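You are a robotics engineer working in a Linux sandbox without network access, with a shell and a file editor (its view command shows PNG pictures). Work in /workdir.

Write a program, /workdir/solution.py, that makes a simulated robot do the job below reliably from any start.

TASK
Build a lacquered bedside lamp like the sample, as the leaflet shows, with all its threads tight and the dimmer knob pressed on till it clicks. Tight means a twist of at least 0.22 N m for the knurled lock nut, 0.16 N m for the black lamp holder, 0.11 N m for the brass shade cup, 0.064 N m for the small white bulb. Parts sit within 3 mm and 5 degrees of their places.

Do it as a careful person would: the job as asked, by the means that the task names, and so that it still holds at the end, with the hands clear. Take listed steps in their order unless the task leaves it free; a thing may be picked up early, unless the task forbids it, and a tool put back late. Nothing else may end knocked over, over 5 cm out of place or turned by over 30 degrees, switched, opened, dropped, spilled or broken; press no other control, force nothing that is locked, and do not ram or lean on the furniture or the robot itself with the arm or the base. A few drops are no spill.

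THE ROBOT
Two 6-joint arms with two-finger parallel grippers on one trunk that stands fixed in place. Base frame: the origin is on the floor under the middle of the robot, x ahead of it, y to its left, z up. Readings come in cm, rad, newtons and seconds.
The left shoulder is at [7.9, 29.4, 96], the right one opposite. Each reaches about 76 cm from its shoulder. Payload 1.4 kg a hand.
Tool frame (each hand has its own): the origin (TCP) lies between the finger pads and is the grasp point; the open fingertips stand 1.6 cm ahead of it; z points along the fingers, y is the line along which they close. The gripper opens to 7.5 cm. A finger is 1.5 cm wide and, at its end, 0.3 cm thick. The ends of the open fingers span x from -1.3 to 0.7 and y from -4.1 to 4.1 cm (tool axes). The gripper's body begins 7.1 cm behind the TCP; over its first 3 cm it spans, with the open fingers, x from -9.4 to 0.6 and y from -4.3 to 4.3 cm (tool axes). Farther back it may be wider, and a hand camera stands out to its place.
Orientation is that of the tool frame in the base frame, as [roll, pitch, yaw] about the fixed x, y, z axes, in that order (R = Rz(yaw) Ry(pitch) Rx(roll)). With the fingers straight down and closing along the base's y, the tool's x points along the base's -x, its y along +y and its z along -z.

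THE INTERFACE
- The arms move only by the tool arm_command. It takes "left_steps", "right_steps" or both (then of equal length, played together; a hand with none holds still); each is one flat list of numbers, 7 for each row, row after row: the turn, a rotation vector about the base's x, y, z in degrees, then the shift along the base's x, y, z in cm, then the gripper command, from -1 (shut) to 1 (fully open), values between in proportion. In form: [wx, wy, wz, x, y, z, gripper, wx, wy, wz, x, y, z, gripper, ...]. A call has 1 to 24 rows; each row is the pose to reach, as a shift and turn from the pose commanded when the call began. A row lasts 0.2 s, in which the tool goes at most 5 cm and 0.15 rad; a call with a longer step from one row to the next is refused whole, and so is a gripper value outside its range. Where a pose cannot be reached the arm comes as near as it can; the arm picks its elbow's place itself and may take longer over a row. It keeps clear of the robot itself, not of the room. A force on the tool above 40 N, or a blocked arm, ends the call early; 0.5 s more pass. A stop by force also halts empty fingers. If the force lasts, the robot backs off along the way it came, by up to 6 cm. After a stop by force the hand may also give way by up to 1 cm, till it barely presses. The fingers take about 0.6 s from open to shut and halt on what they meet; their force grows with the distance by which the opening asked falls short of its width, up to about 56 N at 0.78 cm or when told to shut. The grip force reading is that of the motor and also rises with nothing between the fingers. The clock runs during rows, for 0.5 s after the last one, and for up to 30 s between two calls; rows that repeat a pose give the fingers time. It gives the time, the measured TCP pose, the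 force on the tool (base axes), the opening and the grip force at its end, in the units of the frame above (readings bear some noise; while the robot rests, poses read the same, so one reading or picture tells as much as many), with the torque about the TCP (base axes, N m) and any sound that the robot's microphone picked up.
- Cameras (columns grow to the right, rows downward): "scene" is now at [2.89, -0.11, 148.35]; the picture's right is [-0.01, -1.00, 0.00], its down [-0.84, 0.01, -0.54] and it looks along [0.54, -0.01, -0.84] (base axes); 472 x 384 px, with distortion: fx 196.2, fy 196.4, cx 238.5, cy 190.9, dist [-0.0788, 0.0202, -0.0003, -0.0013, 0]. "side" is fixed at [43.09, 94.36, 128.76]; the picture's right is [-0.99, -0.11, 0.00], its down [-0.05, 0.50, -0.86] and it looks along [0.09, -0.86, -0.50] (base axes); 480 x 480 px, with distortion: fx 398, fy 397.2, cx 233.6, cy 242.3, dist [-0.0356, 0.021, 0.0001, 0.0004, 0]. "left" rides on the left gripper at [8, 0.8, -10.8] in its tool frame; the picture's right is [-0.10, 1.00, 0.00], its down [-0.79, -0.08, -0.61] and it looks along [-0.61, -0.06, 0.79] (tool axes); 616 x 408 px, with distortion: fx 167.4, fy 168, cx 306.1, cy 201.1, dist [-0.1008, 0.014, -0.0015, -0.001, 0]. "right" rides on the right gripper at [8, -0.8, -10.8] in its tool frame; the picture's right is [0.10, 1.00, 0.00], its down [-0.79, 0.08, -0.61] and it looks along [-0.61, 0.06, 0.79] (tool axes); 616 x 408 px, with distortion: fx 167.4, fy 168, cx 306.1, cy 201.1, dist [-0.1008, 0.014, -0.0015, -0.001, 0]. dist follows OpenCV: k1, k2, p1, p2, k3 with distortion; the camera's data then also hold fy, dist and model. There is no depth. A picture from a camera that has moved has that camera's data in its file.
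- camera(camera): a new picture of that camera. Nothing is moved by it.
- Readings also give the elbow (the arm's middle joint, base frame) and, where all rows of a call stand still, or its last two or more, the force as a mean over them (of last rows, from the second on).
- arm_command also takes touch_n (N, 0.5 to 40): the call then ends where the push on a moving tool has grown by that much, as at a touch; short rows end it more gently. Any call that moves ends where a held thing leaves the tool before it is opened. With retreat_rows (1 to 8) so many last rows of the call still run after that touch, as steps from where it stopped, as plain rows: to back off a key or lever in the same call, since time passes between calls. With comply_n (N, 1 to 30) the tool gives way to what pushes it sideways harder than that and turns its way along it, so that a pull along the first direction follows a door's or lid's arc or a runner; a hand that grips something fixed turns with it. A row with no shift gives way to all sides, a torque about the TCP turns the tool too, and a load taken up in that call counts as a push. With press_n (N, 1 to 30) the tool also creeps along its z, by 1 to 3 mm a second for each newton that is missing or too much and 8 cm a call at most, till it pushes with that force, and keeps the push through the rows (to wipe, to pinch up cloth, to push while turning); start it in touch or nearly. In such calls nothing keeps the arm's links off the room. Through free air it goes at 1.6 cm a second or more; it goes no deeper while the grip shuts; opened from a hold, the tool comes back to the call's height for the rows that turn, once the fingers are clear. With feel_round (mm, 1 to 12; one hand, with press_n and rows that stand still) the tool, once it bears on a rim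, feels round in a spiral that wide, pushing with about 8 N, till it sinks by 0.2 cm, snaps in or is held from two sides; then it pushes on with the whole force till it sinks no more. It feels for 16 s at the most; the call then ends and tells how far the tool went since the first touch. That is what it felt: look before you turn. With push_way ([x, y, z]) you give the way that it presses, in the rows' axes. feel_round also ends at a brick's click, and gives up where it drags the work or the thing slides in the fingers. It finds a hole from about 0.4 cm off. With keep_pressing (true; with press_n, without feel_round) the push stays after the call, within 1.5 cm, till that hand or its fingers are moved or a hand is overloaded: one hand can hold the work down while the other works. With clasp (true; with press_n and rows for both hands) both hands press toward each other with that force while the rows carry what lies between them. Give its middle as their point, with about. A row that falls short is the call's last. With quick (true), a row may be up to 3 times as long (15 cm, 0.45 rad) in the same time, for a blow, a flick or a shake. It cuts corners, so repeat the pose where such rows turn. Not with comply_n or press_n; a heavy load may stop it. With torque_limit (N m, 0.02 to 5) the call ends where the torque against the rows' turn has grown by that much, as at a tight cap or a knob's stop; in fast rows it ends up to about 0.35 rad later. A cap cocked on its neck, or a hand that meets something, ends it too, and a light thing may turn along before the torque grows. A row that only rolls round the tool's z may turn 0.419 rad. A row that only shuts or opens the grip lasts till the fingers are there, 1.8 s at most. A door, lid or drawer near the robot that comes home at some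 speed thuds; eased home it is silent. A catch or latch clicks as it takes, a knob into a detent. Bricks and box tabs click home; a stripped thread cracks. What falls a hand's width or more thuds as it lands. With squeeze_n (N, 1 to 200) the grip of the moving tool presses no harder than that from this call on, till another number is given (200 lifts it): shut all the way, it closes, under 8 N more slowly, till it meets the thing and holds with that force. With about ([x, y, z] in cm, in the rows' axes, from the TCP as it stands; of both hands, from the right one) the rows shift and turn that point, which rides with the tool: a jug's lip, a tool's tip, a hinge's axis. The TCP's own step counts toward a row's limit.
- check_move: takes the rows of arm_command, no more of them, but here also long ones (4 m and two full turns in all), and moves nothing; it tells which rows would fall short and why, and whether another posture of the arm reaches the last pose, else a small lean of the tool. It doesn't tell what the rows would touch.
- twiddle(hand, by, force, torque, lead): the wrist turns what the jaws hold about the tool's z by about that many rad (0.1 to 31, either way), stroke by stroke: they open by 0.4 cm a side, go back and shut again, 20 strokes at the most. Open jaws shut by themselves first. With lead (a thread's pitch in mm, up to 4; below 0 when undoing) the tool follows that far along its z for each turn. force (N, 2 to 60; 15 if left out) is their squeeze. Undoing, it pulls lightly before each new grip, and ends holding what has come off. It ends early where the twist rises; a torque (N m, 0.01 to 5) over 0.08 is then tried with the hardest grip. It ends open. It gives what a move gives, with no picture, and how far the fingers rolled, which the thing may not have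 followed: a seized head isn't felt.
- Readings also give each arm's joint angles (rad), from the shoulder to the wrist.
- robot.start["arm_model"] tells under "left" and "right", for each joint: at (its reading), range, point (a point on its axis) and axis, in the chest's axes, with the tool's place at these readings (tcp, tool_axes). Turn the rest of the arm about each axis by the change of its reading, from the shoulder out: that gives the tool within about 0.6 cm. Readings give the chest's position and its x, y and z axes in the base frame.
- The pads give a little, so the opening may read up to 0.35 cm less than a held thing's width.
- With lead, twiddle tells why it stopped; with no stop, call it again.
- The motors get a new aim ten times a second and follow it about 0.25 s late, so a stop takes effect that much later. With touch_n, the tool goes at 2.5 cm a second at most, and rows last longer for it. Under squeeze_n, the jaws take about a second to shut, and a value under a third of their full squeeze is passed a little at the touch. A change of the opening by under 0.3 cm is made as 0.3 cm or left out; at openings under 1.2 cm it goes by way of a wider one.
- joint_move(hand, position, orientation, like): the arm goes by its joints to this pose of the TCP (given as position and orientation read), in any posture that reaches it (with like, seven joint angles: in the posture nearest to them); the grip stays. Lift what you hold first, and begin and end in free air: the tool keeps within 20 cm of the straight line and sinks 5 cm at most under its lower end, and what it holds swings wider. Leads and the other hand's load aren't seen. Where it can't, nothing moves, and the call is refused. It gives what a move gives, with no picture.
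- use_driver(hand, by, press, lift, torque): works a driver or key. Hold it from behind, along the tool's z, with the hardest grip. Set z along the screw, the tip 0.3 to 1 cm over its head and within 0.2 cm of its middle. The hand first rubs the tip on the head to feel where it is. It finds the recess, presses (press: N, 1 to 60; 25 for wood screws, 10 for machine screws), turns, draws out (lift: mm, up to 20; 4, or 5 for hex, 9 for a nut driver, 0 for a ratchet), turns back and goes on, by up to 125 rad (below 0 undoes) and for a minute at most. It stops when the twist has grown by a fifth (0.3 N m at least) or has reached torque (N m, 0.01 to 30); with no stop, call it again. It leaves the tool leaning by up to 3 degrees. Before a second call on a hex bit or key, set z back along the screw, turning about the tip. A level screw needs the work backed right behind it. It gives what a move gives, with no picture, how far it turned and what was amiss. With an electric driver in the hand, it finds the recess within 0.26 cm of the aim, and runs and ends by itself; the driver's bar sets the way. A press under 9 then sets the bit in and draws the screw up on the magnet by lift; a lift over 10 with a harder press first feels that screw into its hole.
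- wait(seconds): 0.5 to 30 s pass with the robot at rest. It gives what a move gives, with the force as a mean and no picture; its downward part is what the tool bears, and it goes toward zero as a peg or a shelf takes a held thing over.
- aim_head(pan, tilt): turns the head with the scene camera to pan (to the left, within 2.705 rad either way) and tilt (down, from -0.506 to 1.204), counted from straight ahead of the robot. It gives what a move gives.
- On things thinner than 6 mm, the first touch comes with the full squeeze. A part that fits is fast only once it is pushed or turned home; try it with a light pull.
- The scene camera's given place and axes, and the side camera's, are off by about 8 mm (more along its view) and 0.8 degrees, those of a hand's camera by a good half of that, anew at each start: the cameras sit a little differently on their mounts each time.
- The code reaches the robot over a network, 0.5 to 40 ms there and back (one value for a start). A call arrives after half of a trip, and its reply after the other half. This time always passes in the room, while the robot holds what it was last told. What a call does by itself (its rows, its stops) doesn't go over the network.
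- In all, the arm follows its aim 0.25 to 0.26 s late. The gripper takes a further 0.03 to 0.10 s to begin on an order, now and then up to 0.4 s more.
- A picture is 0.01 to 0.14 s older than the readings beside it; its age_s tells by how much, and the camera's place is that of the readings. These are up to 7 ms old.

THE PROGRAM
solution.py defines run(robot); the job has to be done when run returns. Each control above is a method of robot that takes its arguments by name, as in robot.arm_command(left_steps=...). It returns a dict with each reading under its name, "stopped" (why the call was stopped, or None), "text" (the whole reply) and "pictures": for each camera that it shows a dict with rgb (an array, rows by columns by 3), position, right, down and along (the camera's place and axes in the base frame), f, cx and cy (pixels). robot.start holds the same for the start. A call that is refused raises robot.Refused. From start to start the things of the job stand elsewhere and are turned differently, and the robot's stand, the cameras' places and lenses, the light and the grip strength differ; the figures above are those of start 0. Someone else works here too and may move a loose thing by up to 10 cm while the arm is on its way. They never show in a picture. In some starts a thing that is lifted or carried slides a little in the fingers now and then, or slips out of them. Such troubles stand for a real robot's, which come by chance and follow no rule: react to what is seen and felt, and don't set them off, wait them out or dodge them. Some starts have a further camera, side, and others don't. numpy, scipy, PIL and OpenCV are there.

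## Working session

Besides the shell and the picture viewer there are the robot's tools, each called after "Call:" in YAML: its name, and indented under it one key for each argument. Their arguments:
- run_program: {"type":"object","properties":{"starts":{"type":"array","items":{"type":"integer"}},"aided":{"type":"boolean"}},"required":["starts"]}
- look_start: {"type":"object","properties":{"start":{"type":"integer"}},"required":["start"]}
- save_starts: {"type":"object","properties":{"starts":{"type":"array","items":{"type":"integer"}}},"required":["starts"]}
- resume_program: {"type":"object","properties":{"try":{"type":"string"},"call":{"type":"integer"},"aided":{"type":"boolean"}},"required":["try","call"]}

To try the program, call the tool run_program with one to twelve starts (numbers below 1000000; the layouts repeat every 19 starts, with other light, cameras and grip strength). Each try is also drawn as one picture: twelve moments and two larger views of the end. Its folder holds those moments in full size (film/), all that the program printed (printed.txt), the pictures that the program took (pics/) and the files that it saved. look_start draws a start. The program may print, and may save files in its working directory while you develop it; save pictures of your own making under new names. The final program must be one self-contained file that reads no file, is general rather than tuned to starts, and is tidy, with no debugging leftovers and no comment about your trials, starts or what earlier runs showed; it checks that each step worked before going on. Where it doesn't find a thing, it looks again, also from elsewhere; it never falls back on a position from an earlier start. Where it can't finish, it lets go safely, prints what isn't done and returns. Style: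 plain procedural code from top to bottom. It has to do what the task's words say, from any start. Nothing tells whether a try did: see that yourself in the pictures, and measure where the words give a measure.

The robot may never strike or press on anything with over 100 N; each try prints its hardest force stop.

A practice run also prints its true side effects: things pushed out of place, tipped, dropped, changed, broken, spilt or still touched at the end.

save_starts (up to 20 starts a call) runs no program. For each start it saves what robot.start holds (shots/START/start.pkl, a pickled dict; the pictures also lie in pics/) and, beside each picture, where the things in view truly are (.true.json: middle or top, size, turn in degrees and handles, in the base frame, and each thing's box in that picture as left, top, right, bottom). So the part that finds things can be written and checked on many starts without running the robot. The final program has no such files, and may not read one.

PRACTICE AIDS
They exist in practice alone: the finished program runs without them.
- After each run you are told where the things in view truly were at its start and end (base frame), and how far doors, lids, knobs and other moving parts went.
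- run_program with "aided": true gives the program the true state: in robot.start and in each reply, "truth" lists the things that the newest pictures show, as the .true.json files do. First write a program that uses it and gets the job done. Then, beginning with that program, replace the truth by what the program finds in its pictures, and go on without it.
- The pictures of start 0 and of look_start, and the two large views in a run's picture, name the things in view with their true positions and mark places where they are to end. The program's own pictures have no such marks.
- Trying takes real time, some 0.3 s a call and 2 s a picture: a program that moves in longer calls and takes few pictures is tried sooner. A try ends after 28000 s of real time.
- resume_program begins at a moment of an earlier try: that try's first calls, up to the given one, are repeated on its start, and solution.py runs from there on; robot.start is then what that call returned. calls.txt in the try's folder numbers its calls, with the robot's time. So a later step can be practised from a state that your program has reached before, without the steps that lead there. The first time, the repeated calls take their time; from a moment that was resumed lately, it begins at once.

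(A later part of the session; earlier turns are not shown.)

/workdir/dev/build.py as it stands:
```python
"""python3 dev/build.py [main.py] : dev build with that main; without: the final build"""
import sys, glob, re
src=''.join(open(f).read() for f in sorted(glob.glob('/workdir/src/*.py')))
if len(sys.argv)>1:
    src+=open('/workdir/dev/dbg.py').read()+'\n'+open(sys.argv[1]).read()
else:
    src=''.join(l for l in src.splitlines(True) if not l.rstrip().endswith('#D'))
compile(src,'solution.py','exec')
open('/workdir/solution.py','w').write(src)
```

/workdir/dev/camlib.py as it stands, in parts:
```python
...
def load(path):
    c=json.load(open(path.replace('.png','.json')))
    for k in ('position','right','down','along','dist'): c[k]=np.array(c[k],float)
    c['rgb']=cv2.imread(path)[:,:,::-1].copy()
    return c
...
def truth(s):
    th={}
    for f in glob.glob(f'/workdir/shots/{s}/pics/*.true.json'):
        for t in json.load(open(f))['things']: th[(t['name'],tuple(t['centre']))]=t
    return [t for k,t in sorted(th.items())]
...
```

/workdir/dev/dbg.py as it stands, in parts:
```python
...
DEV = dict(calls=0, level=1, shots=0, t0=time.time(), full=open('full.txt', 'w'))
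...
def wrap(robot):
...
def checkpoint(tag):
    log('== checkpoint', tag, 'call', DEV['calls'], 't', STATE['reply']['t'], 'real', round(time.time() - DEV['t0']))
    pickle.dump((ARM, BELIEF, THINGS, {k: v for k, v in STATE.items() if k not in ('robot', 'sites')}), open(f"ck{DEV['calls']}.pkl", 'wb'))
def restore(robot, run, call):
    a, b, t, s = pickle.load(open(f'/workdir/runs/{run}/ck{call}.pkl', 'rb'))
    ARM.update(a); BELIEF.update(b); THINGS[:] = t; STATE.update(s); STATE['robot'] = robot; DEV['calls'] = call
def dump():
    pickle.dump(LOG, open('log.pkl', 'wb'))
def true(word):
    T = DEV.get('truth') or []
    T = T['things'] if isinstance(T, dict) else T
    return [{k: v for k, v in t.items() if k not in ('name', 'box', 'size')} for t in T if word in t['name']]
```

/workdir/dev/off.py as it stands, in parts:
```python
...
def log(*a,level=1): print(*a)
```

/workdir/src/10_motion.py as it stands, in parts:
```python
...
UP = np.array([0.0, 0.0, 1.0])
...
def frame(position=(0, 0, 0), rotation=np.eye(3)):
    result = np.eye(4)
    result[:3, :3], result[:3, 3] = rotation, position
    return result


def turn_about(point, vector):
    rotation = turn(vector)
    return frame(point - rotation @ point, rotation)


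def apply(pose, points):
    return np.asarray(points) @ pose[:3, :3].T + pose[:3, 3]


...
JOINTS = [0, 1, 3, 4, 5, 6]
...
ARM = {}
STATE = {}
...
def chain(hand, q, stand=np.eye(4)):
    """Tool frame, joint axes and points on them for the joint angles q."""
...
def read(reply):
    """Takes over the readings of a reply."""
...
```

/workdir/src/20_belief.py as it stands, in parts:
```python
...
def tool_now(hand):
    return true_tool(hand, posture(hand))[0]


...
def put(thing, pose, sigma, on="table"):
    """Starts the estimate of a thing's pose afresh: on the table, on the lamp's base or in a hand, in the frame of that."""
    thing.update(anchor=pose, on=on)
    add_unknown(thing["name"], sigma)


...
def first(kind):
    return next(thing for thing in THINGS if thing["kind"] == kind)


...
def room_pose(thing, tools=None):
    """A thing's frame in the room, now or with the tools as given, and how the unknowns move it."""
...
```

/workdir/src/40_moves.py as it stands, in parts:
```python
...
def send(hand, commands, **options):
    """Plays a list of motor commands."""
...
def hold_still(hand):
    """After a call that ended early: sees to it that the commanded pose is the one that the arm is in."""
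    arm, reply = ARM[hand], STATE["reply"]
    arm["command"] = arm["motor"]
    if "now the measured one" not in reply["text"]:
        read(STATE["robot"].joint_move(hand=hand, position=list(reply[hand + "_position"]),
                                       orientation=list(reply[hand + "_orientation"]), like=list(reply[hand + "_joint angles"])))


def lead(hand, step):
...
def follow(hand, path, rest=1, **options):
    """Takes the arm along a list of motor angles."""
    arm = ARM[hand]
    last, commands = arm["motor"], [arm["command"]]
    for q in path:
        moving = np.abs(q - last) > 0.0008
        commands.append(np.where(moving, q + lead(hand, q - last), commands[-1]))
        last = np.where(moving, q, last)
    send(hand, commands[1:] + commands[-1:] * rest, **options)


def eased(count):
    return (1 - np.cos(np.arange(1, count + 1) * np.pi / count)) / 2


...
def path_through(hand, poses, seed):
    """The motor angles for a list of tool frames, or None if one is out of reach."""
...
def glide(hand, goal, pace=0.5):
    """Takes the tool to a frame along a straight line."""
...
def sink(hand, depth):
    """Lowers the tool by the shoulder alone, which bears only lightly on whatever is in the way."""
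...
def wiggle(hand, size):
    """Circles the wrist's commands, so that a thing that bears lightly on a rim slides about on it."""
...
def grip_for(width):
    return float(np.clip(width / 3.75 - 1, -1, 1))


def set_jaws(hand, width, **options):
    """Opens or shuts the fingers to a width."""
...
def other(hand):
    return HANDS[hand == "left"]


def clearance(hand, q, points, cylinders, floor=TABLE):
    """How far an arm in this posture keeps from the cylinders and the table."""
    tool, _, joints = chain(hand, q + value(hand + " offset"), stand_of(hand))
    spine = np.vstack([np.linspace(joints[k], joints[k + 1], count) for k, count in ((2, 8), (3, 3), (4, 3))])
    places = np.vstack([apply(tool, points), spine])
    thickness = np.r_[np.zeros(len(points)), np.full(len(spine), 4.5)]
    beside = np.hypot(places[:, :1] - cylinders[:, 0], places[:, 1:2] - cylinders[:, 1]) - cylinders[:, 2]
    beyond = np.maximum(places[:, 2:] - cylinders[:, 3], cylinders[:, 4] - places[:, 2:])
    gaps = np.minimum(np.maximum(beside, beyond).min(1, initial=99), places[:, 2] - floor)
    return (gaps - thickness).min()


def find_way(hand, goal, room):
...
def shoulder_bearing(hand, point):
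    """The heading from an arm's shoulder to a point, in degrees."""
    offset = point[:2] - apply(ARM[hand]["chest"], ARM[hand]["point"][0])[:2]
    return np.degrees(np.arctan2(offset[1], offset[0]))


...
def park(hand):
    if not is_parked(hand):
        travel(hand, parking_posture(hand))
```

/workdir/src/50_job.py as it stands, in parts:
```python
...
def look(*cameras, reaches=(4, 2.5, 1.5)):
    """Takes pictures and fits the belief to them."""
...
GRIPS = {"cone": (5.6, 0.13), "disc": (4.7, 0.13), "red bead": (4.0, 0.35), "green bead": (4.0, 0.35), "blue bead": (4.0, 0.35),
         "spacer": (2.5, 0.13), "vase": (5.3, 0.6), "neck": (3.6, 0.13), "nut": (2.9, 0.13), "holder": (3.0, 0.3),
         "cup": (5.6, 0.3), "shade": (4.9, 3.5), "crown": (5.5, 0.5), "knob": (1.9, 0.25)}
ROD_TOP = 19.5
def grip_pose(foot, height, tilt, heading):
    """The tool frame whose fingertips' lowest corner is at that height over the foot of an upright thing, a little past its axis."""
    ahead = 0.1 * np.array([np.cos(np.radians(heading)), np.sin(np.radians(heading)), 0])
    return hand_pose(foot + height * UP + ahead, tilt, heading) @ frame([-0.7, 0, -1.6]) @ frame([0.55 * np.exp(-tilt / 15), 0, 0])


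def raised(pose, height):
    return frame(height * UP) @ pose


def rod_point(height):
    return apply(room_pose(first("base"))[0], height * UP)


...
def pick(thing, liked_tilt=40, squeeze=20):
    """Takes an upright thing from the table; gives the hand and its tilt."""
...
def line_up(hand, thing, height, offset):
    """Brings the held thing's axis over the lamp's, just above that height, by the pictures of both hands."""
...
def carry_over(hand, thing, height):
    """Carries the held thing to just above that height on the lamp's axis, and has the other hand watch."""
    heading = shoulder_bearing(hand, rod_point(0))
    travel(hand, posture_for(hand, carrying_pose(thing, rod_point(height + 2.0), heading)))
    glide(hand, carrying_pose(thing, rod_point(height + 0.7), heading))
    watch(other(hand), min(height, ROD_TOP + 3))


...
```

```bash
cd /workdir && grep ">>\|TROUBLE\|plan" runs/017_start6/full.txt | tail -22 | cut -c1-250; cat > /tmp/a.py <<'E'
import sys; sys.path.insert(0,'dev')
from off import *
L=pickle.load(open('runs/017_start6/log.pkl','rb'))
a,b,t,s=pickle.load(open('runs/017_start6/ck31.pkl','rb')); ARM.update(a)
for c,name,kw,r,cmd in L:
    if name=='joint_move':
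        h=kw['hand']; T=frame(r[h+'_position'],Rotation.from_euler('xyz',r[h+'_orientation']).as_matrix())
        q=np.array(r[h+'_joint angles'])[JOINTS]
        print(c,h,T[:3,3],'cam',apply(T,[8.9,0,-12]),'wrist',chain(h,q)[2][3:].round(1).tolist(),q)
print(ARM['left']['range'], ARM['left']['point'])
E
python3 /tmp/a.py
```

```text
31   plan cone 0 (0.4, 'left', 41, -43.48)
58   plan disc 1 (0.4, 'right', 41, 63.64)
94   plan green bead 2 (0.4, 'left', 41, -16.45)
126   plan spacer 3 (0.1, 'left', 41, -0.51)
150   plan vase 4 (0.1, 'left', 41, -19.41)
174   plan spacer 5 (0.1, 'left', 41, 40.76)
177    >> 177 arm_command ["left hand out of reach, approached as far as the arm can: row 2 (row 2: the arm would meet the robot's body; short by 0.3 cm and 0.0 rad)"]
178 TROUBLE spacer 5 the left arm fell short of its place 323.7 []
206   plan spacer 5 (0.1, 'left', 41, 40.73)
208    >> 208 arm_command ["left hand out of reach, approached as far as the arm can: row 4 (row 4: the arm would meet the robot's body; short by 0.4 cm and 0.035 rad)"]
209 TROUBLE spacer 5 the left arm fell short of its place 383.0 []
235   plan spacer 5 (0.1, 'left', 41, 40.72)
237    >> 237 arm_command ["left hand out of reach, approached as far as the arm can: row 4 (row 4: the arm would meet the robot's body; short by 0.4 cm and 0.035 rad)"]
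238 TROUBLE spacer 5 the left arm fell short of its place 436.7 []
264   plan spacer 5 (0.1, 'left', 41, 40.74)
266    >> 266 arm_command ["left hand out of reach, approached as far as the arm can: row 4 (row 4: the arm would meet the robot's body; short by 0.4 cm and 0.035 rad)"]
267 TROUBLE spacer 5 the left arm fell short of its place 490.5 []
293   plan red bead 6 (0.1, 'left', 41, 7.69)
319   plan disc 7 (1.25, 'left', 35, -32.56)
320    >> 320 arm_command ["left hand out of reach, approached as far as the arm can: row 14 (row 14: the arm would meet the robot's body; short by 1.0 cm and 0.0 rad)"]
178 left [29.33 49.4  77.83] cam [18.986 39.164 81.212] wrist [[19.9, 41.6, 99.0], [25.9, 46.6, 95.9], [25.3, 46.2, 90.6]] [-0.695  0.208  2.738 -0.51   1.599  0.105]
209 left [29.75 49.13 81.46] cam [18.348 41.013 86.686] wrist [[22.6, 42.9, 104.0], [28.4, 47.5, 99.9], [27.3, 46.6, 94.8]] [-0.663  0.066  2.56  -0.063  1.578 -0.08 ]
238 left [29.73 49.2  81.46] cam [18.3   41.105 86.661] wrist [[22.5, 43.0, 104.0], [28.3, 47.6, 99.9], [27.2, 46.7, 94.8]] [-0.667  0.066  2.56  -0.063  1.574 -0.08 ]
267 left [29.8  49.22 81.5 ] cam [18.399 41.086 86.702] wrist [[22.6, 43.0, 104.0], [28.4, 47.6, 100.0], [27.3, 46.7, 94.9]] [-0.667  0.066  2.557 -0.061  1.573 -0.079]
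[[-2.583  3.019]
 [-1.536  2.059]
 [ 0.035  3.054]
 [-1.536  1.536]
 [ 0.035  3.107]
 [-2.059  2.059]] [[ 6.   30.   -4.09]
 [ 7.96 29.62  0.  ]
 [10.79 29.07 26.24]
 [35.49 24.27 24.42]
 [39.4  23.51 17.04]
 [35.54 24.3  13.49]]
```

```bash
cd /workdir && python3 - <<'E'
import re
p='src/40_moves.py'; s=open(p).read()
s=s.replace('''    if "now the measured one" not in reply["text"]:
        read(STATE["robot"].joint_move(hand=hand, position=list(reply[hand + "_position"]),
                                       orientation=list(reply[hand + "_orientation"]), like=list(reply[hand + "_joint angles"])))
''','''    if "now the measured one" not in reply["text"]:
        with contextlib.suppress(STATE["robot"].Refused):
            read(STATE["robot"].joint_move(hand=hand, position=list(reply[hand + "_position"]),
                                           orientation=list(reply[hand + "_orientation"]), like=list(reply[hand + "_joint angles"])))
''')
s=s.replace('''    gaps = np.minimum(np.maximum(beside, beyond).min(1, initial=99), places[:, 2] - floor)
    return (gaps - thickness).min()
''','''    gaps = np.minimum(np.maximum(beside, beyond).min(1, initial=99), places[:, 2] - floor)
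    offsets = places[:len(points)] - joints[0]
    return min((gaps - thickness).min(), np.maximum(np.hypot(*offsets.T[:2]) - 15, offsets[:, 2] - 3).min())
''')
open(p,'w').write(s)
p='src/10_motion.py'; s=open(p).read()
s='import contextlib\n\n'+s
open(p,'w').write(s)
E
cat > dev/m2.py <<'E'
def tr(word):
    STATE['robot'].camera(camera='scene')
    return [(t['centre'], t['yaw'], t['tilt'], t['foot_top_z']) for t in true(word)]
def stroke(hand, angle, drop=0.0, **kw):
    T=tool_now(hand); c=rod_point(0)
    path=path_through(hand,[raised(turn_about(c,np.radians(angle)*s*UP)@T,-drop) for s in eased(int(abs(angle)/5)+3)],ARM[hand]['motor'])
    follow(hand,path,**kw)
def run(robot):
    robot = wrap(robot); DEV['save'] = True; DEV['level']=1
    restore(robot, '017_start0', 331)
    try:
        log([(t['name'],t['centre']) for t in (robot.camera(camera='scene')['truth'])])
        nut=first('nut')
        hand,tilt=pick(nut,45,40)
        carry_over(hand,nut,ROD_TOP)
        line_up(hand,nut,ROD_TOP,0)
        checkpoint('nut over')
        for k in range(2):
            sink(hand, room_pose(nut)[0][2, 3] - rod_point(ROD_TOP-1.0)[2])
            log('sunk',rod_point(ROD_TOP)-room_pose(nut)[0][:3,3],(ARM[hand]["command"] - ARM[hand]["motor"])[1] * 1000,tr('nut'))
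        wiggle(hand,0.8); look(other(hand))
        log('sunk',rod_point(ROD_TOP)-room_pose(nut)[0][:3,3],(ARM[hand]["command"] - ARM[hand]["motor"])[1] * 1000,tr('nut'))
        checkpoint('nut down')
        stroke(hand,-45,0.3); look(other(hand))
        log('turned',rod_point(ROD_TOP)-room_pose(nut)[0][:3,3],tr('nut'),STATE['reply'][hand+'_wrist_torque'])
        set_jaws(hand,4.5); look(other(hand)); log(tr('nut'))
        checkpoint('released')
    finally:
        dump()
E
python3 dev/build.py dev/m2.py; grep -n "checkpoint" runs/017_start0/full.txt | tail -2; tail -3 runs/017_start0/calls.txt
```

```text
215:304 == checkpoint blue bead 8 call 304 t 512.8 real 677
236:331 == checkpoint neck 9 call 331 t 556.6 real 775
329 554.5 s arm_command
330 556.6 s arm_command
331 556.6 s camera
```

Call:
resume_program:
  try: "017_start0"
  call: 331
  aided: true

```text
start 0: the program ran to its end; ended at 613 s after 42 calls; force stops 0; side effects: none; picture: runs/018_start0/film.png
truly, at the start (base frame, cm): red cone middle [37.6, 9.6, 74.9], turned 43.0 degrees; yellow disc middle [44.5, 44.5, 74.4], turned -46.0 degrees; green bead middle [68.5, 36.2, 74.9], turned -47.0 degrees; brass spacer middle [56.9, 34.2, 74.4], turned 66.0 degrees; black vase middle [54.0, 25.7, 75.6], turned -28.0 degrees; brass spacer middle [52.7, 41.0, 74.4], turned 56.0 degrees; red bead middle [44.0, 21.2, 74.9], turned -10.0 degrees; yellow disc middle [40.2, 31.5, 74.4], turned -21.0 degrees; blue bead middle [66.5, 44.6, 74.9], turned -105.0 degrees; green neck middle [68.5, 10.5, 74.7], turned 16.0 degrees; amber lamp shade middle [55.9, -27.6, 77.9], turned -107.0 degrees; black shade crown middle [59.2, -13.8, 75.0], turned 63.0 degrees; knurled lock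 nut middle [43.4, -3.7, 74.4], turned 81.0 degrees; black lamp holder middle [52.7, -37.5, 75.7], turned 28.0 degrees; brass shade cup middle [67.4, -3.2, 74.7], turned -7.0 degrees; small white bulb middle [44.3, -37.1, 75.3], turned -118.0 degrees
truly, at the end (base frame, cm): red cone middle [55.0, 5.0, 77.4], turned 47.0 degrees; yellow disc middle [54.9, 5.0, 88.0], turned -49.0 degrees; green bead middle [55.0, 4.9, 80.1], turned -81.0 degrees; brass spacer middle [55.0, 5.0, 85.4], turned 35.0 degrees; black vase middle [55.0, 5.0, 83.4], turned -50.0 degrees; brass spacer middle [55.0, 5.0, 81.4], turned 16.0 degrees; red bead middle [55.0, 5.0, 86.7], turned -26.0 degrees; yellow disc middle [54.9, 5.0, 78.7], turned -50.0 degrees; blue bead middle [55.0, 5.0, 89.4], turned -145.0 degrees; green neck middle [54.9, 5.0, 91.0], turned 9.0 degrees; amber lamp shade middle [55.9, -27.6, 77.9], turned -107.0 degrees; black shade crown middle [59.2, -13.8, 75.0], turned 63.0 degrees; knurled lock nut middle [55.0, 5.0, 93.0], turned 51.0 degrees; black lamp holder middle [52.7, -37.5, 75.7], turned 28.0 degrees; brass shade cup middle [67.4, -3.2, 74.7], turned -7.0 degrees; small white bulb middle [44.3, -37.1, 75.3], turned -118.0 degrees
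[('red cone', [55.0, 5.0, 77.4]), ('yellow disc', [54.9, 5.0, 88.0]), ('green bead', [55.0, 4.9, 80.1]), ('brass spacer', [55.0, 5.0, 85.4]), ('black vase', [55.1, 5.0, 83.4]), ('brass spacer', [55.1, 5.0, 81.4]), ('red bead', [55.0, 5.0, 86.7]), ('yellow disc', [54.9, 5.0, 78.7]), ('blue bead', [55.0, 5.0, 89.4]), ('green neck', [54.9, 5.0, 91.0]), ('amber lamp shade', [55.9, -27.6, 77.9]), ('black shade crown', [59.2, -13.8, 75.0]), ('knurled lock nut', [43.4, -3.7, 74.4]), ('black lamp holder', [52.7, -37.5, 75.7]), ('brass shade cup', [67.4, -3.2, 74.7]), ('small white bulb', [44.3, -37.1, 75.3])]
  plan nut 10 (0.1, 'left', 44, -42.49)
  hover (0.89, 36) [ 0.03 -0.  ] 1.0
  low (0.66, 36) [0.03 0.  ]
  gripped True 2.87 37.3 [ 0.76 -0.07  1.55]
  lifted (0.82, 19) 2.87 [ 0.06  0.01  0.04 -0.   -0.    0.  ]
  over (0.43, 18) (0.88, 11) (0.62, 17) (0.89, 31) [ 0.04  0.    0.09 -0.   -0.    0.  ] [54.94  4.43 74.  ] 0.33
== checkpoint nut over call 359 t 601.4 real 522
sunk [ 0.02 -0.04  0.95] 21.5 [([55.0, 5.0, 93.0], 95.0, 0, [92.6, 93.5])]
sunk [ 0.   -0.09  0.96] 22.39 [([55.0, 5.0, 93.0], 95.0, 0, [92.6, 93.5])]
sunk [-0.02 -0.08  0.96] 22.0 [([55.0, 5.0, 93.0], 95.0, 0, [92.6, 93.5])]
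== checkpoint nut down call 366 t 608.0 real 552
turned [-0.05  0.04  1.02] [([55.0, 5.0, 93.0], 51.0, 0, [92.5, 93.4])] [-0.03, 0.18, 0.13]
[([55.0, 5.0, 93.0], 51.0, 0, [92.5, 93.4])]
== checkpoint released call 373 t 613.3 real 576
```

```bash
cd /workdir && cat > dev/m2.py <<'E'
def tr(*words):
    STATE['robot'].camera(camera='scene')
    return [(t['centre'], t['yaw'], t['tilt'], t['foot_top_z']) for w in words for t in true(w)]
def arc(hand, point, height, tilt, a, b, pace=6.0):
    poses=[grip_pose(point, height, tilt, a+s*(b-a)) for s in eased(int(abs(b-a)/pace)+3)]
    return path_through(hand,poses,ARM[hand]['motor'])
def run(robot):
    robot = wrap(robot); DEV['save'] = True; DEV['level']=1
    restore(robot, '017_start0', 331)
    try:
        nut=first('nut')
        hand,tilt=pick(nut,45,40)
        carry_over(hand,nut,ROD_TOP)
        line_up(hand,nut,ROD_TOP,0)
        for d in (1.0,1.5):
            sink(hand, room_pose(nut)[0][2, 3] - rod_point(ROD_TOP-d)[2])
            log('sunk',rod_point(ROD_TOP)-room_pose(nut)[0][:3,3],(ARM[hand]["command"] - ARM[hand]["motor"])[1] * 1000,tr('nut'))
        z=room_pose(nut)[0][2,3]-74
        set_jaws(hand,4.2); log('released',tr('nut'))
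        park(other(hand))
        put(nut,frame(z*UP),[.04,.04,.1,0,0,0],'base')
        hd=shoulder_bearing(hand,rod_point(0))
        lo,hi=0,0
        while arc(hand,rod_point(18),0.25,tilt,hd,hd+hi+5) is not None and hi<55: hi+=5
        while arc(hand,rod_point(18),0.25,tilt,hd,hd+lo-5) is not None and lo>-55: lo-=5
        log('range',lo,hi)
        at=0
        for k in range(26):
            z=true('nut')[0]['centre'][2]-0.43-74
            follow(hand,arc(hand,rod_point(z),0.25,tilt,hd+at,hd+hi))
            e0=tool_now(hand)[:3,3]-grip_pose(rod_point(z),0.25,tilt,hd+hi)[:3,3]
            set_jaws(hand,0,squeeze_n=20); w=ARM[hand]['width']
            follow(hand,arc(hand,rod_point(z-0.05),0.25,tilt,hd+hi,hd+lo)); at=lo
            r=STATE['reply']
            log(k,e0,w,tool_now(hand)[:3,3]-grip_pose(rod_point(z),0.25,tilt,hd+lo)[:3,3],((ARM[hand]["command"] - ARM[hand]["motor"])*1000).round(0),r[hand+'_wrist_torque'],r[hand+'_force'],r[hand+'_gripper_force'])
            set_jaws(hand,4.2)
            log('    ',tr('nut','cone','neck'))
        checkpoint('released')
    finally:
        dump()
E
python3 dev/build.py dev/m2.py
```

```text
(no output)
```

Call:
resume_program:
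  try: "017_start0"
  call: 331
  aided: true

```text
start 0: the program crashed; ended at 960 s after 216 calls; force stops 0; side effects: ll base is still touched; picture: runs/019_start0/film.png
truly, at the start (base frame, cm): red cone middle [37.6, 9.6, 74.9], turned 43.0 degrees; yellow disc middle [44.5, 44.5, 74.4], turned -46.0 degrees; green bead middle [68.5, 36.2, 74.9], turned -47.0 degrees; brass spacer middle [56.9, 34.2, 74.4], turned 66.0 degrees; black vase middle [54.0, 25.7, 75.6], turned -28.0 degrees; brass spacer middle [52.7, 41.0, 74.4], turned 56.0 degrees; red bead middle [44.0, 21.2, 74.9], turned -10.0 degrees; yellow disc middle [40.2, 31.5, 74.4], turned -21.0 degrees; blue bead middle [66.5, 44.6, 74.9], turned -105.0 degrees; green neck middle [68.5, 10.5, 74.7], turned 16.0 degrees; amber lamp shade middle [55.9, -27.6, 77.9], turned -107.0 degrees; black shade crown middle [59.2, -13.8, 75.0], turned 63.0 degrees; knurled lock nut middle [43.4, -3.7, 74.4], turned 81.0 degrees; black lamp holder middle [52.7, -37.5, 75.7], turned 28.0 degrees; brass shade cup middle [67.4, -3.2, 74.7], turned -7.0 degrees; small white bulb middle [44.3, -37.1, 75.3], turned -118.0 degrees
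truly, at the end (base frame, cm): red cone middle [55.0, 5.1, 77.4], turned 47.0 degrees; yellow disc middle [54.9, 5.0, 88.0], turned -51.0 degrees; green bead middle [55.0, 4.9, 80.1], turned -81.0 degrees; brass spacer middle [55.0, 5.0, 85.4], turned 34.0 degrees; black vase middle [55.0, 5.0, 83.4], turned -51.0 degrees; red bead middle [55.0, 5.0, 86.7], turned -27.0 degrees; yellow disc middle [54.9, 5.0, 78.7], turned -51.0 degrees; blue bead middle [55.0, 5.0, 89.4], turned -148.0 degrees; green neck middle [54.9, 5.0, 91.0], turned 25.0 degrees; amber lamp shade middle [55.9, -27.6, 77.9], turned -107.0 degrees; black shade crown middle [59.2, -13.8, 75.0], turned 63.0 degrees; knurled lock nut middle [55.0, 5.0, 92.1], turned 116.0 degrees; black lamp holder middle [52.7, -37.5, 75.7], turned 28.0 degrees; brass shade cup middle [67.4, -3.2, 74.7], turned -7.0 degrees; small white bulb middle [44.3, -37.1, 75.3], turned -118.0 degrees; yellow dimmer knob middle [35.9, -7.7, 74.6], turned 164.0 degrees
0.19] [ -7.  38. -39.  33. -13. -21.] [0.1, 0.04, 0.07] [-11.6, 1.4, 0.2] 16.0
     [([55.0, 5.0, 92.3], -82.0, 0, [91.9, 92.8]), ([55.0, 5.1, 77.4], 47.0, 0, [76.5, 78.3]), ([54.9, 5.0, 91.0], 15.0, 0, [90.3, 91.7])]
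15 [-0.2   0.15  0.05] 2.79 [-0.25 -0.04  0.21] [ -7.  31. -22.  17. -18. -19.] [0.07, 0.01, 0.12] [-10.9, 2.6, -0.2] 16.1
     [([55.0, 5.0, 92.3], 170.0, 0, [91.8, 92.7]), ([55.0, 5.1, 77.4], 47.0, 0, [76.5, 78.3]), ([54.9, 5.0, 91.0], 15.0, 0, [90.3, 91.7])]
16 [-0.2   0.04  0.07] 2.79 [-0.2   0.06  0.18] [ -5.  40. -41.  32. -16. -22.] [0.04, 0.02, 0.08] [-11.5, 2.7, 0.2] 16.7
     [([55.0, 5.0, 92.2], 62.0, 0, [91.8, 92.7]), ([55.0, 5.1, 77.4], 47.0, 0, [76.5, 78.3]), ([54.9, 5.0, 91.0], 15.0, 0, [90.3, 91.7])]
17 [-0.26  0.22 -0.03] 2.79 [-0.21 -0.    0.11] [ -6.  35. -33.  27. -19. -21.] [0.07, 0.02, 0.12] [-10.1, 1.7, 0.7] 16.5
     [([55.0, 5.0, 92.2], -46.0, 0, [91.7, 92.6]), ([55.0, 5.1, 77.4], 47.0, 0, [76.5, 78.3]), ([54.9, 5.0, 91.0], 19.0, 0, [90.3, 91.7])]
18 [-0.2   0.18  0.02] 2.79 [-0.21 -0.    0.13] [ -6.  38. -39.  31. -19. -19.] [0.03, 0.07, 0.14] [-9.8, 1.5, -0.5] 16.9
     [([55.0, 5.0, 92.2], -154.0, 0, [91.7, 92.6]), ([55.0, 5.1, 77.4], 47.0, 0, [76.5, 78.3]), ([54.9, 5.0, 91.0], 19.0, 0, [90.3, 91.7])]
19 [-0.23  0.24  0.06] 2.79 [-0.13 -0.35  0.23] [-10.  40. -43.  48. -15. -37.] [0.07, 0.03, 0.28] [-10.1, 1.4, 0.6] 22.6
     [([55.0, 5.0, 92.1], 116.0, 0, [91.7, 92.6]), ([55.0, 5.1, 77.4], 47.0, 0, [76.5, 78.3]), ([54.9, 5.0, 91.0], 25.0, 0, [90.3, 91.7])]
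   >> 547 arm_command ['stopped in row 12 (left hand): the held thing left the tool; the commanded pose is now the measured one']
Traceback (most recent call last):
  File "solution.py", line 1338, in run
    follow(hand,arc(hand,rod_point(z-0.05),0.25,tilt,hd+hi,hd+lo)); at=lo
    ~~~~~~^^^^^^^^^^^^^^^^^^^^^^^^^^^^^^^^^^^^^^^^^^^^^^^^^^^^^^^^
  File "solution.py", line 779, in follow
    send(hand, commands[1:] + commands[-1:] * rest, **options)
    ~~~~^^^^^^^^^^^^^^^^^^^^^^^^^^^^^^^^^^^^^^^^^^^^^^^^^^^^^^
  File "solution.py", line 752, in send
    raise Trouble(reply["stopped"] or f"the {hand} arm fell short of its place")
<run_path>.Trouble: stopped in row 12 (left hand): the held thing left the tool; the commanded pose is now the measured one
```

```bash
cd /workdir; cat runs/019_start0/full.txt | grep -v settle | cut -c1-230; ls runs/019_start0 | head -40
```

```text
331   plan nut 10 (0.1, 'left', 44, -42.49)
332     via [ 50.04   2.84 101.57]
334   hover (0.88, 36) [0.03 0.01] 1.0
336   low (0.8, 36) [0.02 0.01]
341   gripped True 2.87 36.2 [ 0.8  -0.1   1.54]
343   lifted (0.79, 19) 2.87 [ 0.04  0.01  0.02  0.   -0.   -0.  ]
343     via [ 50.2   -4.14 100.99]
345     watch 12 15 1.72
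350   over (0.44, 18) (0.8, 11) (0.48, 17) (0.91, 31) [-0.01  0.    0.08  0.   -0.   -0.  ] [54.94  4.43 74.  ] 0.32
357 sunk [ 0.04 -0.08  0.82] 24.88 [([55.0, 5.0, 93.1], 95.0, 1, [92.6, 93.6])]
359 sunk [-0.   -0.07  0.98] 32.47 [([55.0, 5.0, 93.0], 95.0, 0, [92.6, 93.5])]
362 released [([55.0, 5.0, 93.0], 95.0, 0, [92.6, 93.5])]
363 range -55 55
368 0 [-0.21  0.22 -0.13] 2.84 [-0.36 -0.19  0.13] [-10.  35. -32.  23. -17. -20.] [0.1, -0.04, 0.13] [-5.5, 0.1, 0.0] 16.7
371      [([55.0, 5.0, 93.0], -11.0, 0, [92.5, 93.4]), ([55.0, 5.0, 77.4], 47.0, 0, [76.5, 78.3]), ([54.9, 5.0, 91.0], 9.0, 0, [90.3, 91.7])]
377 1 [-0.17  0.07 -0.15] 2.81 [-0.31 -0.15  0.05] [ -9.  41. -48.  36. -15. -19.] [0.02, -0.01, 0.12] [-11.6, 1.9, -0.5] 16.3
380      [([55.0, 5.0, 92.9], -119.0, 0, [92.5, 93.4]), ([55.0, 5.0, 77.4], 47.0, 0, [76.5, 78.3]), ([54.9, 5.0, 91.0], 9.0, 0, [90.3, 91.7])]
386 2 [-0.15  0.12 -0.12] 2.81 [-0.31 -0.13  0.04] [ -8.  41. -49.  36. -15. -18.] [0.09, -0.02, 0.09] [-11.2, 2.2, 0.4] 16.3
389      [([55.0, 5.0, 92.9], 133.0, 0, [92.4, 93.3]), ([55.0, 5.0, 77.4], 47.0, 0, [76.5, 78.3]), ([54.9, 5.0, 91.0], 9.0, 0, [90.3, 91.7])]
395 3 [-0.21  0.16 -0.24] 2.82 [-0.3  -0.16 -0.08] [ -9.  36. -42.  32. -18. -16.] [0.1, -0.08, 0.13] [-10.9, 1.9, 0.6] 16.7
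398      [([55.0, 5.0, 92.8], 25.0, 0, [92.4, 93.3]), ([55.0, 5.0, 77.4], 47.0, 0, [76.5, 78.3]), ([54.9, 5.0, 91.0], 9.0, 0, [90.3, 91.7])]
404 4 [-0.17  0.15 -0.15] 2.81 [-0.24 -0.1   0.04] [ -7.  45. -57.  44. -15. -17.] [0.04, 0.02, 0.11] [-10.8, 2.8, 0.6] 16.5
407      [([55.0, 5.0, 92.8], -83.0, 0, [92.3, 93.2]), ([55.0, 5.0, 77.4], 47.0, 0, [76.5, 78.3]), ([54.9, 5.0, 91.0], 9.0, 0, [90.3, 91.7])]
413 5 [-0.23  0.14 -0.17] 2.81 [-0.28 -0.04  0.01] [ -7.  41. -48.  35. -19. -20.] [0.12, -0.02, 0.11] [-12.4, 2.7, -0.1] 15.6
416      [([55.0, 5.0, 92.7], 170.0, 0, [92.3, 93.2]), ([55.0, 5.0, 77.4], 47.0, 0, [76.5, 78.3]), ([54.9, 5.0, 91.0], 9.0, 0, [90.3, 91.7])]
422 6 [-0.16  0.17 -0.11] 2.81 [-0.28 -0.04  0.07] [ -8.  38. -40.  30. -19. -19.] [0.11, -0.06, 0.09] [-10.9, 1.3, -0.8] 16.5
425      [([55.0, 5.0, 92.7], 62.0, 0, [92.2, 93.1]), ([55.0, 5.0, 77.4], 47.0, 0, [76.5, 78.3]), ([54.9, 5.0, 91.0], 10.0, 0, [90.3, 91.7])]
431 7 [-0.19  0.17 -0.02] 2.81 [-0.26 -0.04  0.12] [ -6.  43. -49.  37. -14. -20.] [0.06, 0.07, 0.13] [-11.4, 1.8, -0.7] 16.6
434      [([55.0, 5.0, 92.6], -46.0, 0, [92.2, 93.1]), ([55.0, 5.0, 77.4], 47.0, 0, [76.5, 78.3]), ([54.9, 5.0, 91.0], 17.0, 0, [90.3, 91.7])]
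440 8 [-0.27  0.18 -0.11] 2.81 [-0.26 -0.01  0.04] [ -6.  40. -46.  34. -15. -17.] [0.06, 0.02, 0.13] [-11.4, 1.1, 0.4] 16.9
443      [([55.0, 5.0, 92.6], -154.0, 0, [92.2, 93.1]), ([55.0, 5.0, 77.4], 47.0, 0, [76.5, 78.3]), ([54.9, 5.0, 91.0], 16.0, 0, [90.3, 91.7])]
449 9 [-0.25  0.21 -0.03] 2.79 [-0.27 -0.06  0.13] [ -7.  42. -46.  35. -16. -21.] [0.0, 0.0, 0.13] [-11.1, 1.5, -0.4] 16.5
452      [([55.0, 5.0, 92.6], 98.0, 0, [92.1, 93.0]), ([55.0, 5.0, 77.4], 47.0, 0, [76.5, 78.3]), ([54.9, 5.0, 91.0], 16.0, 0, [90.3, 91.7])]
458 10 [-0.2   0.16  0.01] 2.79 [-0.22 -0.02  0.11] [ -7.  53. -68.  54. -20. -28.] [0.05, 0.08, 0.1] [-9.0, 1.5, -0.2] 16.8
461      [([55.0, 5.0, 92.5], -10.0, 0, [92.1, 93.0]), ([55.0, 5.1, 77.4], 47.0, 0, [76.5, 78.3]), ([54.9, 5.0, 91.0], 16.0, 0, [90.3, 91.7])]
467 11 [-0.23  0.18 -0.01] 2.79 [-0.26 -0.01  0.19] [ -7.  46. -53.  40. -18. -21.] [-0.01, 0.03, 0.11] [-10.5, 1.7, -0.2] 16.6
470      [([55.0, 5.0, 92.5], -118.0, 0, [92.0, 92.9]), ([55.0, 5.1, 77.4], 47.0, 0, [76.5, 78.3]), ([54.9, 5.0, 91.0], 16.0, 0, [90.3, 91.7])]
476 12 [-0.22  0.2  -0.08] 2.79 [-0.19 -0.03  0.05] [ -6.  56. -78.  64. -17. -31.] [0.01, 0.1, 0.09] [-10.7, 0.9, 0.2] 17.3
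479      [([55.0, 5.0, 92.4], 135.0, 0, [92.0, 92.9]), ([55.0, 5.1, 77.4], 47.0, 0, [76.5, 78.3]), ([54.9, 5.0, 91.0], 17.0, 0, [90.3, 91.7])]
485 13 [-0.14  0.09 -0.02] 2.81 [-0.21 -0.03  0.08] [ -7.  43. -51.  41. -18. -23.] [0.08, 0.05, 0.1] [-10.9, 1.2, 0.2] 16.4
488      [([55.0, 5.0, 92.4], 27.0, 0, [91.9, 92.8]), ([55.0, 5.1, 77.4], 47.0, 0, [76.5, 78.3]), ([54.9, 5.0, 91.0], 17.0, 0, [90.3, 91.7])]
494 14 [-0.22  0.24 -0.04] 2.79 [-0.22 -0.11  0.19] [ -7.  38. -39.  33. -13. -21.] [0.1, 0.04, 0.07] [-11.6, 1.4, 0.2] 16.0
497      [([55.0, 5.0, 92.3], -82.0, 0, [91.9, 92.8]), ([55.0, 5.1, 77.4], 47.0, 0, [76.5, 78.3]), ([54.9, 5.0, 91.0], 15.0, 0, [90.3, 91.7])]
503 15 [-0.2   0.15  0.05] 2.79 [-0.25 -0.04  0.21] [ -7.  31. -22.  17. -18. -19.] [0.07, 0.01, 0.12] [-10.9, 2.6, -0.2] 16.1
506      [([55.0, 5.0, 92.3], 170.0, 0, [91.8, 92.7]), ([55.0, 5.1, 77.4], 47.0, 0, [76.5, 78.3]), ([54.9, 5.0, 91.0], 15.0, 0, [90.3, 91.7])]
512 16 [-0.2   0.04  0.07] 2.79 [-0.2   0.06  0.18] [ -5.  40. -41.  32. -16. -22.] [0.04, 0.02, 0.08] [-11.5, 2.7, 0.2] 16.7
515      [([55.0, 5.0, 92.2], 62.0, 0, [91.8, 92.7]), ([55.0, 5.1, 77.4], 47.0, 0, [76.5, 78.3]), ([54.9, 5.0, 91.0], 15.0, 0, [90.3, 91.7])]
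521 17 [-0.26  0.22 -0.03] 2.79 [-0.21 -0.    0.11] [ -6.  35. -33.  27. -19. -21.] [0.07, 0.02, 0.12] [-10.1, 1.7, 0.7] 16.5
524      [([55.0, 5.0, 92.2], -46.0, 0, [91.7, 92.6]), ([55.0, 5.1, 77.4], 47.0, 0, [76.5, 78.3]), ([54.9, 5.0, 91.0], 19.0, 0, [90.3, 91.7])]
530 18 [-0.2   0.18  0.02] 2.79 [-0.21 -0.    0.13] [ -6.  38. -39.  31. -19. -19.] [0.03, 0.07, 0.14] [-9.8, 1.5, -0.5] 16.9
533      [([55.0, 5.0, 92.2], -154.0, 0, [91.7, 92.6]), ([55.0, 5.1, 77.4], 47.0, 0, [76.5, 78.3]), ([54.9, 5.0, 91.0], 19.0, 0, [90.3, 91.7])]
539 19 [-0.23  0.24  0.06] 2.79 [-0.13 -0.35  0.23] [-10.  40. -43.  48. -15. -37.] [0.07, 0.03, 0.28] [-10.1, 1.4, 0.6] 22.6
542      [([55.0, 5.0, 92.1], 116.0, 0, [91.7, 92.6]), ([55.0, 5.1, 77.4], 47.0, 0, [76.5, 78.3]), ([54.9, 5.0, 91.0], 25.0, 0, [90.3, 91.7])]
547    >> 547 arm_command ['stopped in row 12 (left hand): the held thing left the tool; the commanded pose is now the measured one']
calls.txt
film
film.png
full.txt
log.pkl
o0334l.jpg
o0336l.jpg
o0343l.jpg
o0350l.jpg
o0350r.jpg
p0334.pkl
p0336.pkl
p0343.pkl
p0350.pkl
pics
printed.txt
solution.py
```

View /workdir/runs/019_start0/film.png

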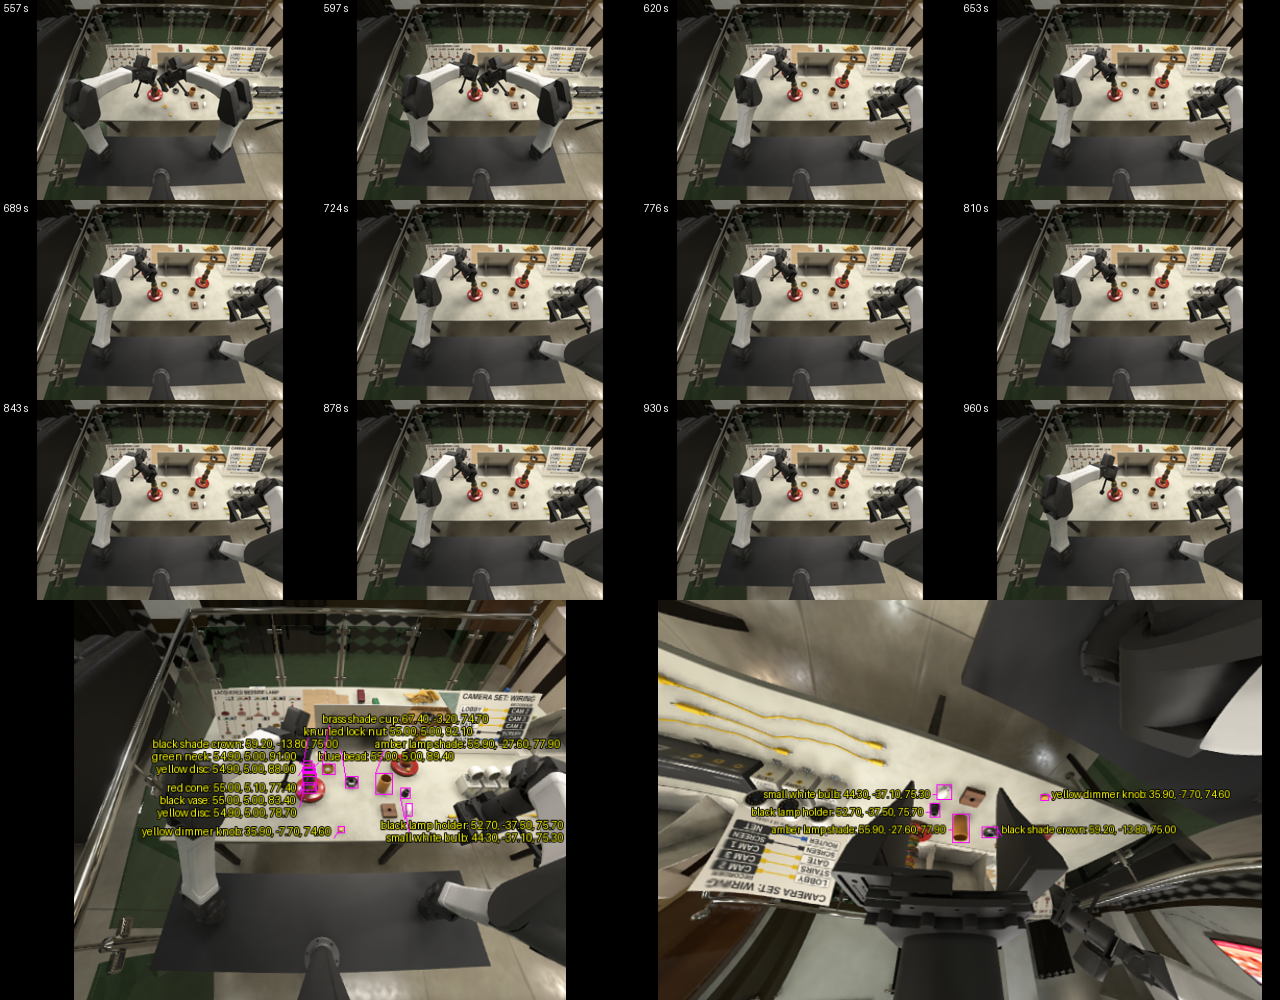

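```bash
cd /workdir
python3 - <<'E'
p='/workdir/src/40_moves.py'; s=open(p).read()
s=s.replace('''    send(hand, commands[1:] + commands[-1:] * rest, **options)''','''    send(hand, commands + commands[-1:] * rest, **options)''')
s=s.replace('''    """Takes the arm along a list of motor angles."""''','''    """Sets the jaws as they are wanted, then takes the arm along a list of motor angles."""''')
open(p,'w').write(s)
E
cat > dev/m2.py <<'E'
def tr(*words):
    STATE['robot'].camera(camera='scene')
    return [(t['centre'][2], t['yaw'], t['tilt']) for w in words for t in true(w)]
def ramp(angle, pace=7.5):
    count = int(abs(angle) / pace) + 4
    speeds = np.minimum(np.minimum(np.arange(1, count + 1) / 2, np.arange(count, 0, -1) / 3), 1)
    return angle * np.cumsum(speeds) / speeds.sum()
def arc(hand, level, height, tilt, headings):
    return path_through(hand,[grip_pose(rod_point(level), height, tilt, h) for h in headings],ARM[hand]['motor'])
def twist(hand):
    r=STATE['reply']; off=(tool_now(hand)[:3,3]-rod_point(0))/100
    return round(r[hand+'_wrist_torque'][2]+np.cross(off,r[hand+'_force'])[2],3)
def heading_of(hand):
    y=tool_now(hand)[:3,1]; return np.degrees(np.arctan2(-y[0],y[1]))
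def screw(hand,thing,word,top,height,squeeze,limit,most):
    kind=thing['kind']; width=GRIPS[kind][0]
    carry_over(hand,thing,top); line_up(hand,thing,top,0)
    for d in (0.5,1.0,1.5,1.5):
        sink(hand, room_pose(thing)[0][2, 3] - rod_point(top-d)[2])
        sunk=rod_point(top)-room_pose(thing)[0][:3,3]
        log('sunk',sunk,(ARM[hand]["command"] - ARM[hand]["motor"])[1] * 1000,tr(word))
        if sunk[2]<d-0.35:
            wiggle(hand,0.8); sunk=rod_point(top)-room_pose(thing)[0][:3,3]; log('  wiggled',sunk,tr(word))
            if sunk[2]<d-0.35: break
    look(other(hand))
    set_jaws(hand,width+1.3); log('released',tr(word))
    put(thing,frame((room_pose(thing)[0][2,3]-74)*UP),[.04,.04,.1,0,0,0],'base')
    park(other(hand))
    tilt=46; hd=shoulder_bearing(hand,rod_point(0)); lo=hi=0
    def ok(a):
        p=arc(hand,top-1,height,tilt,[hd,hd+a/2,hd+a]); return p is not None and p[-1][2]>0.5
    while ok(hi+5) and hi<60: hi+=5
    while ok(lo-5) and lo>-60: lo-=5
    log('range',lo,hi)
    def level(): return true(word)[0]['centre'][2]-{'nut':0.43,'holder':1.7,'cup':0.7}[kind]-74
    for k in range(most):
        z=level(); at=heading_of(hand)
        ARM[hand]['grip']=grip_for(width+1.3)
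        follow(hand,arc(hand,z,height,tilt,at+ramp(hd+hi-at)))
        e0=tool_now(hand)[:3,3]-grip_pose(rod_point(z),height,tilt,hd+hi)[:3,3]
        ARM[hand]['grip']=-1; stop=None
        try: follow(hand,arc(hand,z-0.05,height,tilt,hd+hi+ramp(lo-hi)),squeeze_n=squeeze,torque_limit=limit)
        except Trouble as t: stop=t
        r=STATE['reply']
        log(k,r['t'],e0,ARM[hand]['width'],heading_of(hand)-hd,twist(hand),r[hand+'_gripper_force'],tr(word,'cone'))
        if stop and 'torque' in str(stop) and k>2: break
    set_jaws(hand,width+1.3); z=level(); tr()
    thing['anchor']=frame(z*UP)
    checkpoint(kind+' seated')
    return z,tilt,hd
def tighten(hand,thing,word,z,height,tilt,hd,squeeze,upto):
    width=GRIPS[thing['kind']][0]
    for grip in (grip_for(width+1.3),-1):
        ARM[hand]['grip']=grip_for(width+1.3); at=heading_of(hand)
        follow(hand,arc(hand,z,height,tilt,at+ramp(hd+25-at)))
        follow(hand,arc(hand,z,height,tilt,hd+25+ramp(-10)))
        ARM[hand]['grip']=grip; out=[]
        for k in range(1,16 if grip<-.9 else 5):
            try: follow(hand,arc(hand,z,height,tilt,hd+15-3*k+np.array([1.5,0])),rest=3,squeeze_n=squeeze)
            except Trouble as t: break
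            r=STATE['reply']
            log(' ',k,round(heading_of(hand)-hd,1),twist(hand),r[hand+'_wrist_torque'],r[hand+'_force'],r[hand+'_gripper_force'],tr(word,'cone') if grip<-.9 else '')
            if twist(hand)>upto: break
    set_jaws(hand,width+1.3); log('open',tr(word,'cone'))
    glide(hand,raised(tool_now(hand),5))
def run(robot):
    robot = wrap(robot); DEV['save'] = True; DEV['level']=1
    restore(robot, '017_start0', 331)
    try:
        for kind,top,height,squeeze,upto in (('nut',ROD_TOP,0.1,15,0.6),('holder',ROD_TOP,0.3,12,0.5),('cup',22.0,0.25,7,0.4)):
            thing=first(kind); word=kind
            hand,tilt=pick(thing,45,40)
            z,tilt,hd=screw(hand,thing,word,top,height,squeeze,0.06,32)
            tighten(hand,thing,word,z,height,tilt,hd,50,upto)
            checkpoint(kind+' tight')
    finally:
        dump()
E
python3 dev/build.py dev/m2.py; python3 - <<'E'
import sys; sys.path.insert(0,'/workdir/dev')
from camlib import truth
import numpy as np
for s in range(19):
    T=truth(s)
    o=[]
    for t in T:
        if any(w in t['name'] for w in('bulb',)):
            c=np.array(t['centre'][:2]); o.append((t['centre'],t['yaw'],t['tilt'],[round(float(np.linalg.norm(c-[6,y])),0) for y in(30,-30)]))
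    print(s,o[:1],[ (t['name'][-5:],t['centre'][:2]) for t in T if any(w in t['name'] for w in('knob','crown','amber'))][:3])
E
```

```text
0 [([44.3, -37.1, 75.3], -118.0, 88, [77.0, 39.0])] [('shade', [55.9, -27.6]), ('crown', [59.2, -13.8])]
1 [([52.5, -37.0, 75.3], -117.0, 88, [82.0, 47.0])] [('shade', [46.1, -20.9]), ('crown', [54.8, -17.2])]
2 [([35.9, -24.9, 75.3], 99.0, 88, [63.0, 30.0])] [('shade', [53.7, -29.9]), ('crown', [35.7, -15.4])]
3 [([48.8, -11.7, 75.3], -31.0, 88, [60.0, 47.0])] [('shade', [54.8, -29.4]), ('crown', [49.3, 12.4])]
4 [([49.8, -45.4, 75.3], -27.0, 88, [87.0, 46.0])] [('shade', [65.8, -23.7]), ('crown', [39.9, -9.8])]
5 [([41.6, -22.5, 75.3], 152.0, 88, [63.0, 36.0])] [('shade', [60.9, -18.4]), ('crown', [41.2, -6.2])]
6 [([55.6, -8.1, 75.3], -126.0, 88, [63.0, 54.0])] [('shade', [30.9, -14.1]), ('crown', [60.8, 3.6])]
7 [([40.1, -20.1, 75.3], 80.0, 88, [61.0, 36.0])] [('shade', [35.3, -14.6]), ('crown', [43.2, 23.1])]
8 [([29.7, -21.1, 75.3], -83.0, 88, [56.0, 25.0])] [('shade', [54.7, -27.7]), ('crown', [58.4, 13.3])]
9 [([65.5, -7.8, 75.3], 167.0, 88, [70.0, 64.0])] [('shade', [59.3, -28.1]), ('crown', [51.4, -8.9])]
10 [([42.0, -26.6, 75.3], 74.0, 88, [67.0, 36.0])] [('shade', [49.4, -21.6]), ('crown', [59.0, -18.8])]
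11 [([34.7, -8.0, 75.3], -74.0, 88, [48.0, 36.0])] [('shade', [47.7, -22.0]), ('crown', [56.1, -21.2])]
12 [([50.1, -16.3, 75.3], -24.0, 88, [64.0, 46.0])] [('shade', [54.5, -33.3]), ('crown', [62.2, -7.6])]
13 [([37.4, -22.6, 75.3], -74.0, 88, [61.0, 32.0])] [('shade', [60.9, -13.5]), ('crown', [35.8, -10.2])]
14 [([42.4, -32.8, 75.3], 166.0, 88, [73.0, 37.0])] [('shade', [53.8, -8.9]), ('crown', [36.2, 20.1])]
15 [([47.5, -0.6, 75.3], 119.0, 88, [52.0, 51.0])] [('shade', [69.9, 11.2]), ('crown', [53.2, 21.5])]
16 [([30.7, -32.6, 75.3], -178.0, 88, [67.0, 25.0])] [('shade', [46.7, -40.2]), ('crown', [53.4, -20.5])]
17 [([46.2, -32.1, 75.3], 75.0, 88, [74.0, 40.0])] [('shade', [37.5, -22.8]), ('crown', [51.1, -23.4])]
18 [([56.1, -29.8, 75.3], -65.0, 88, [78.0, 50.0])] [('shade', [45.1, -18.3]), ('crown', [33.4, -10.1])]
```

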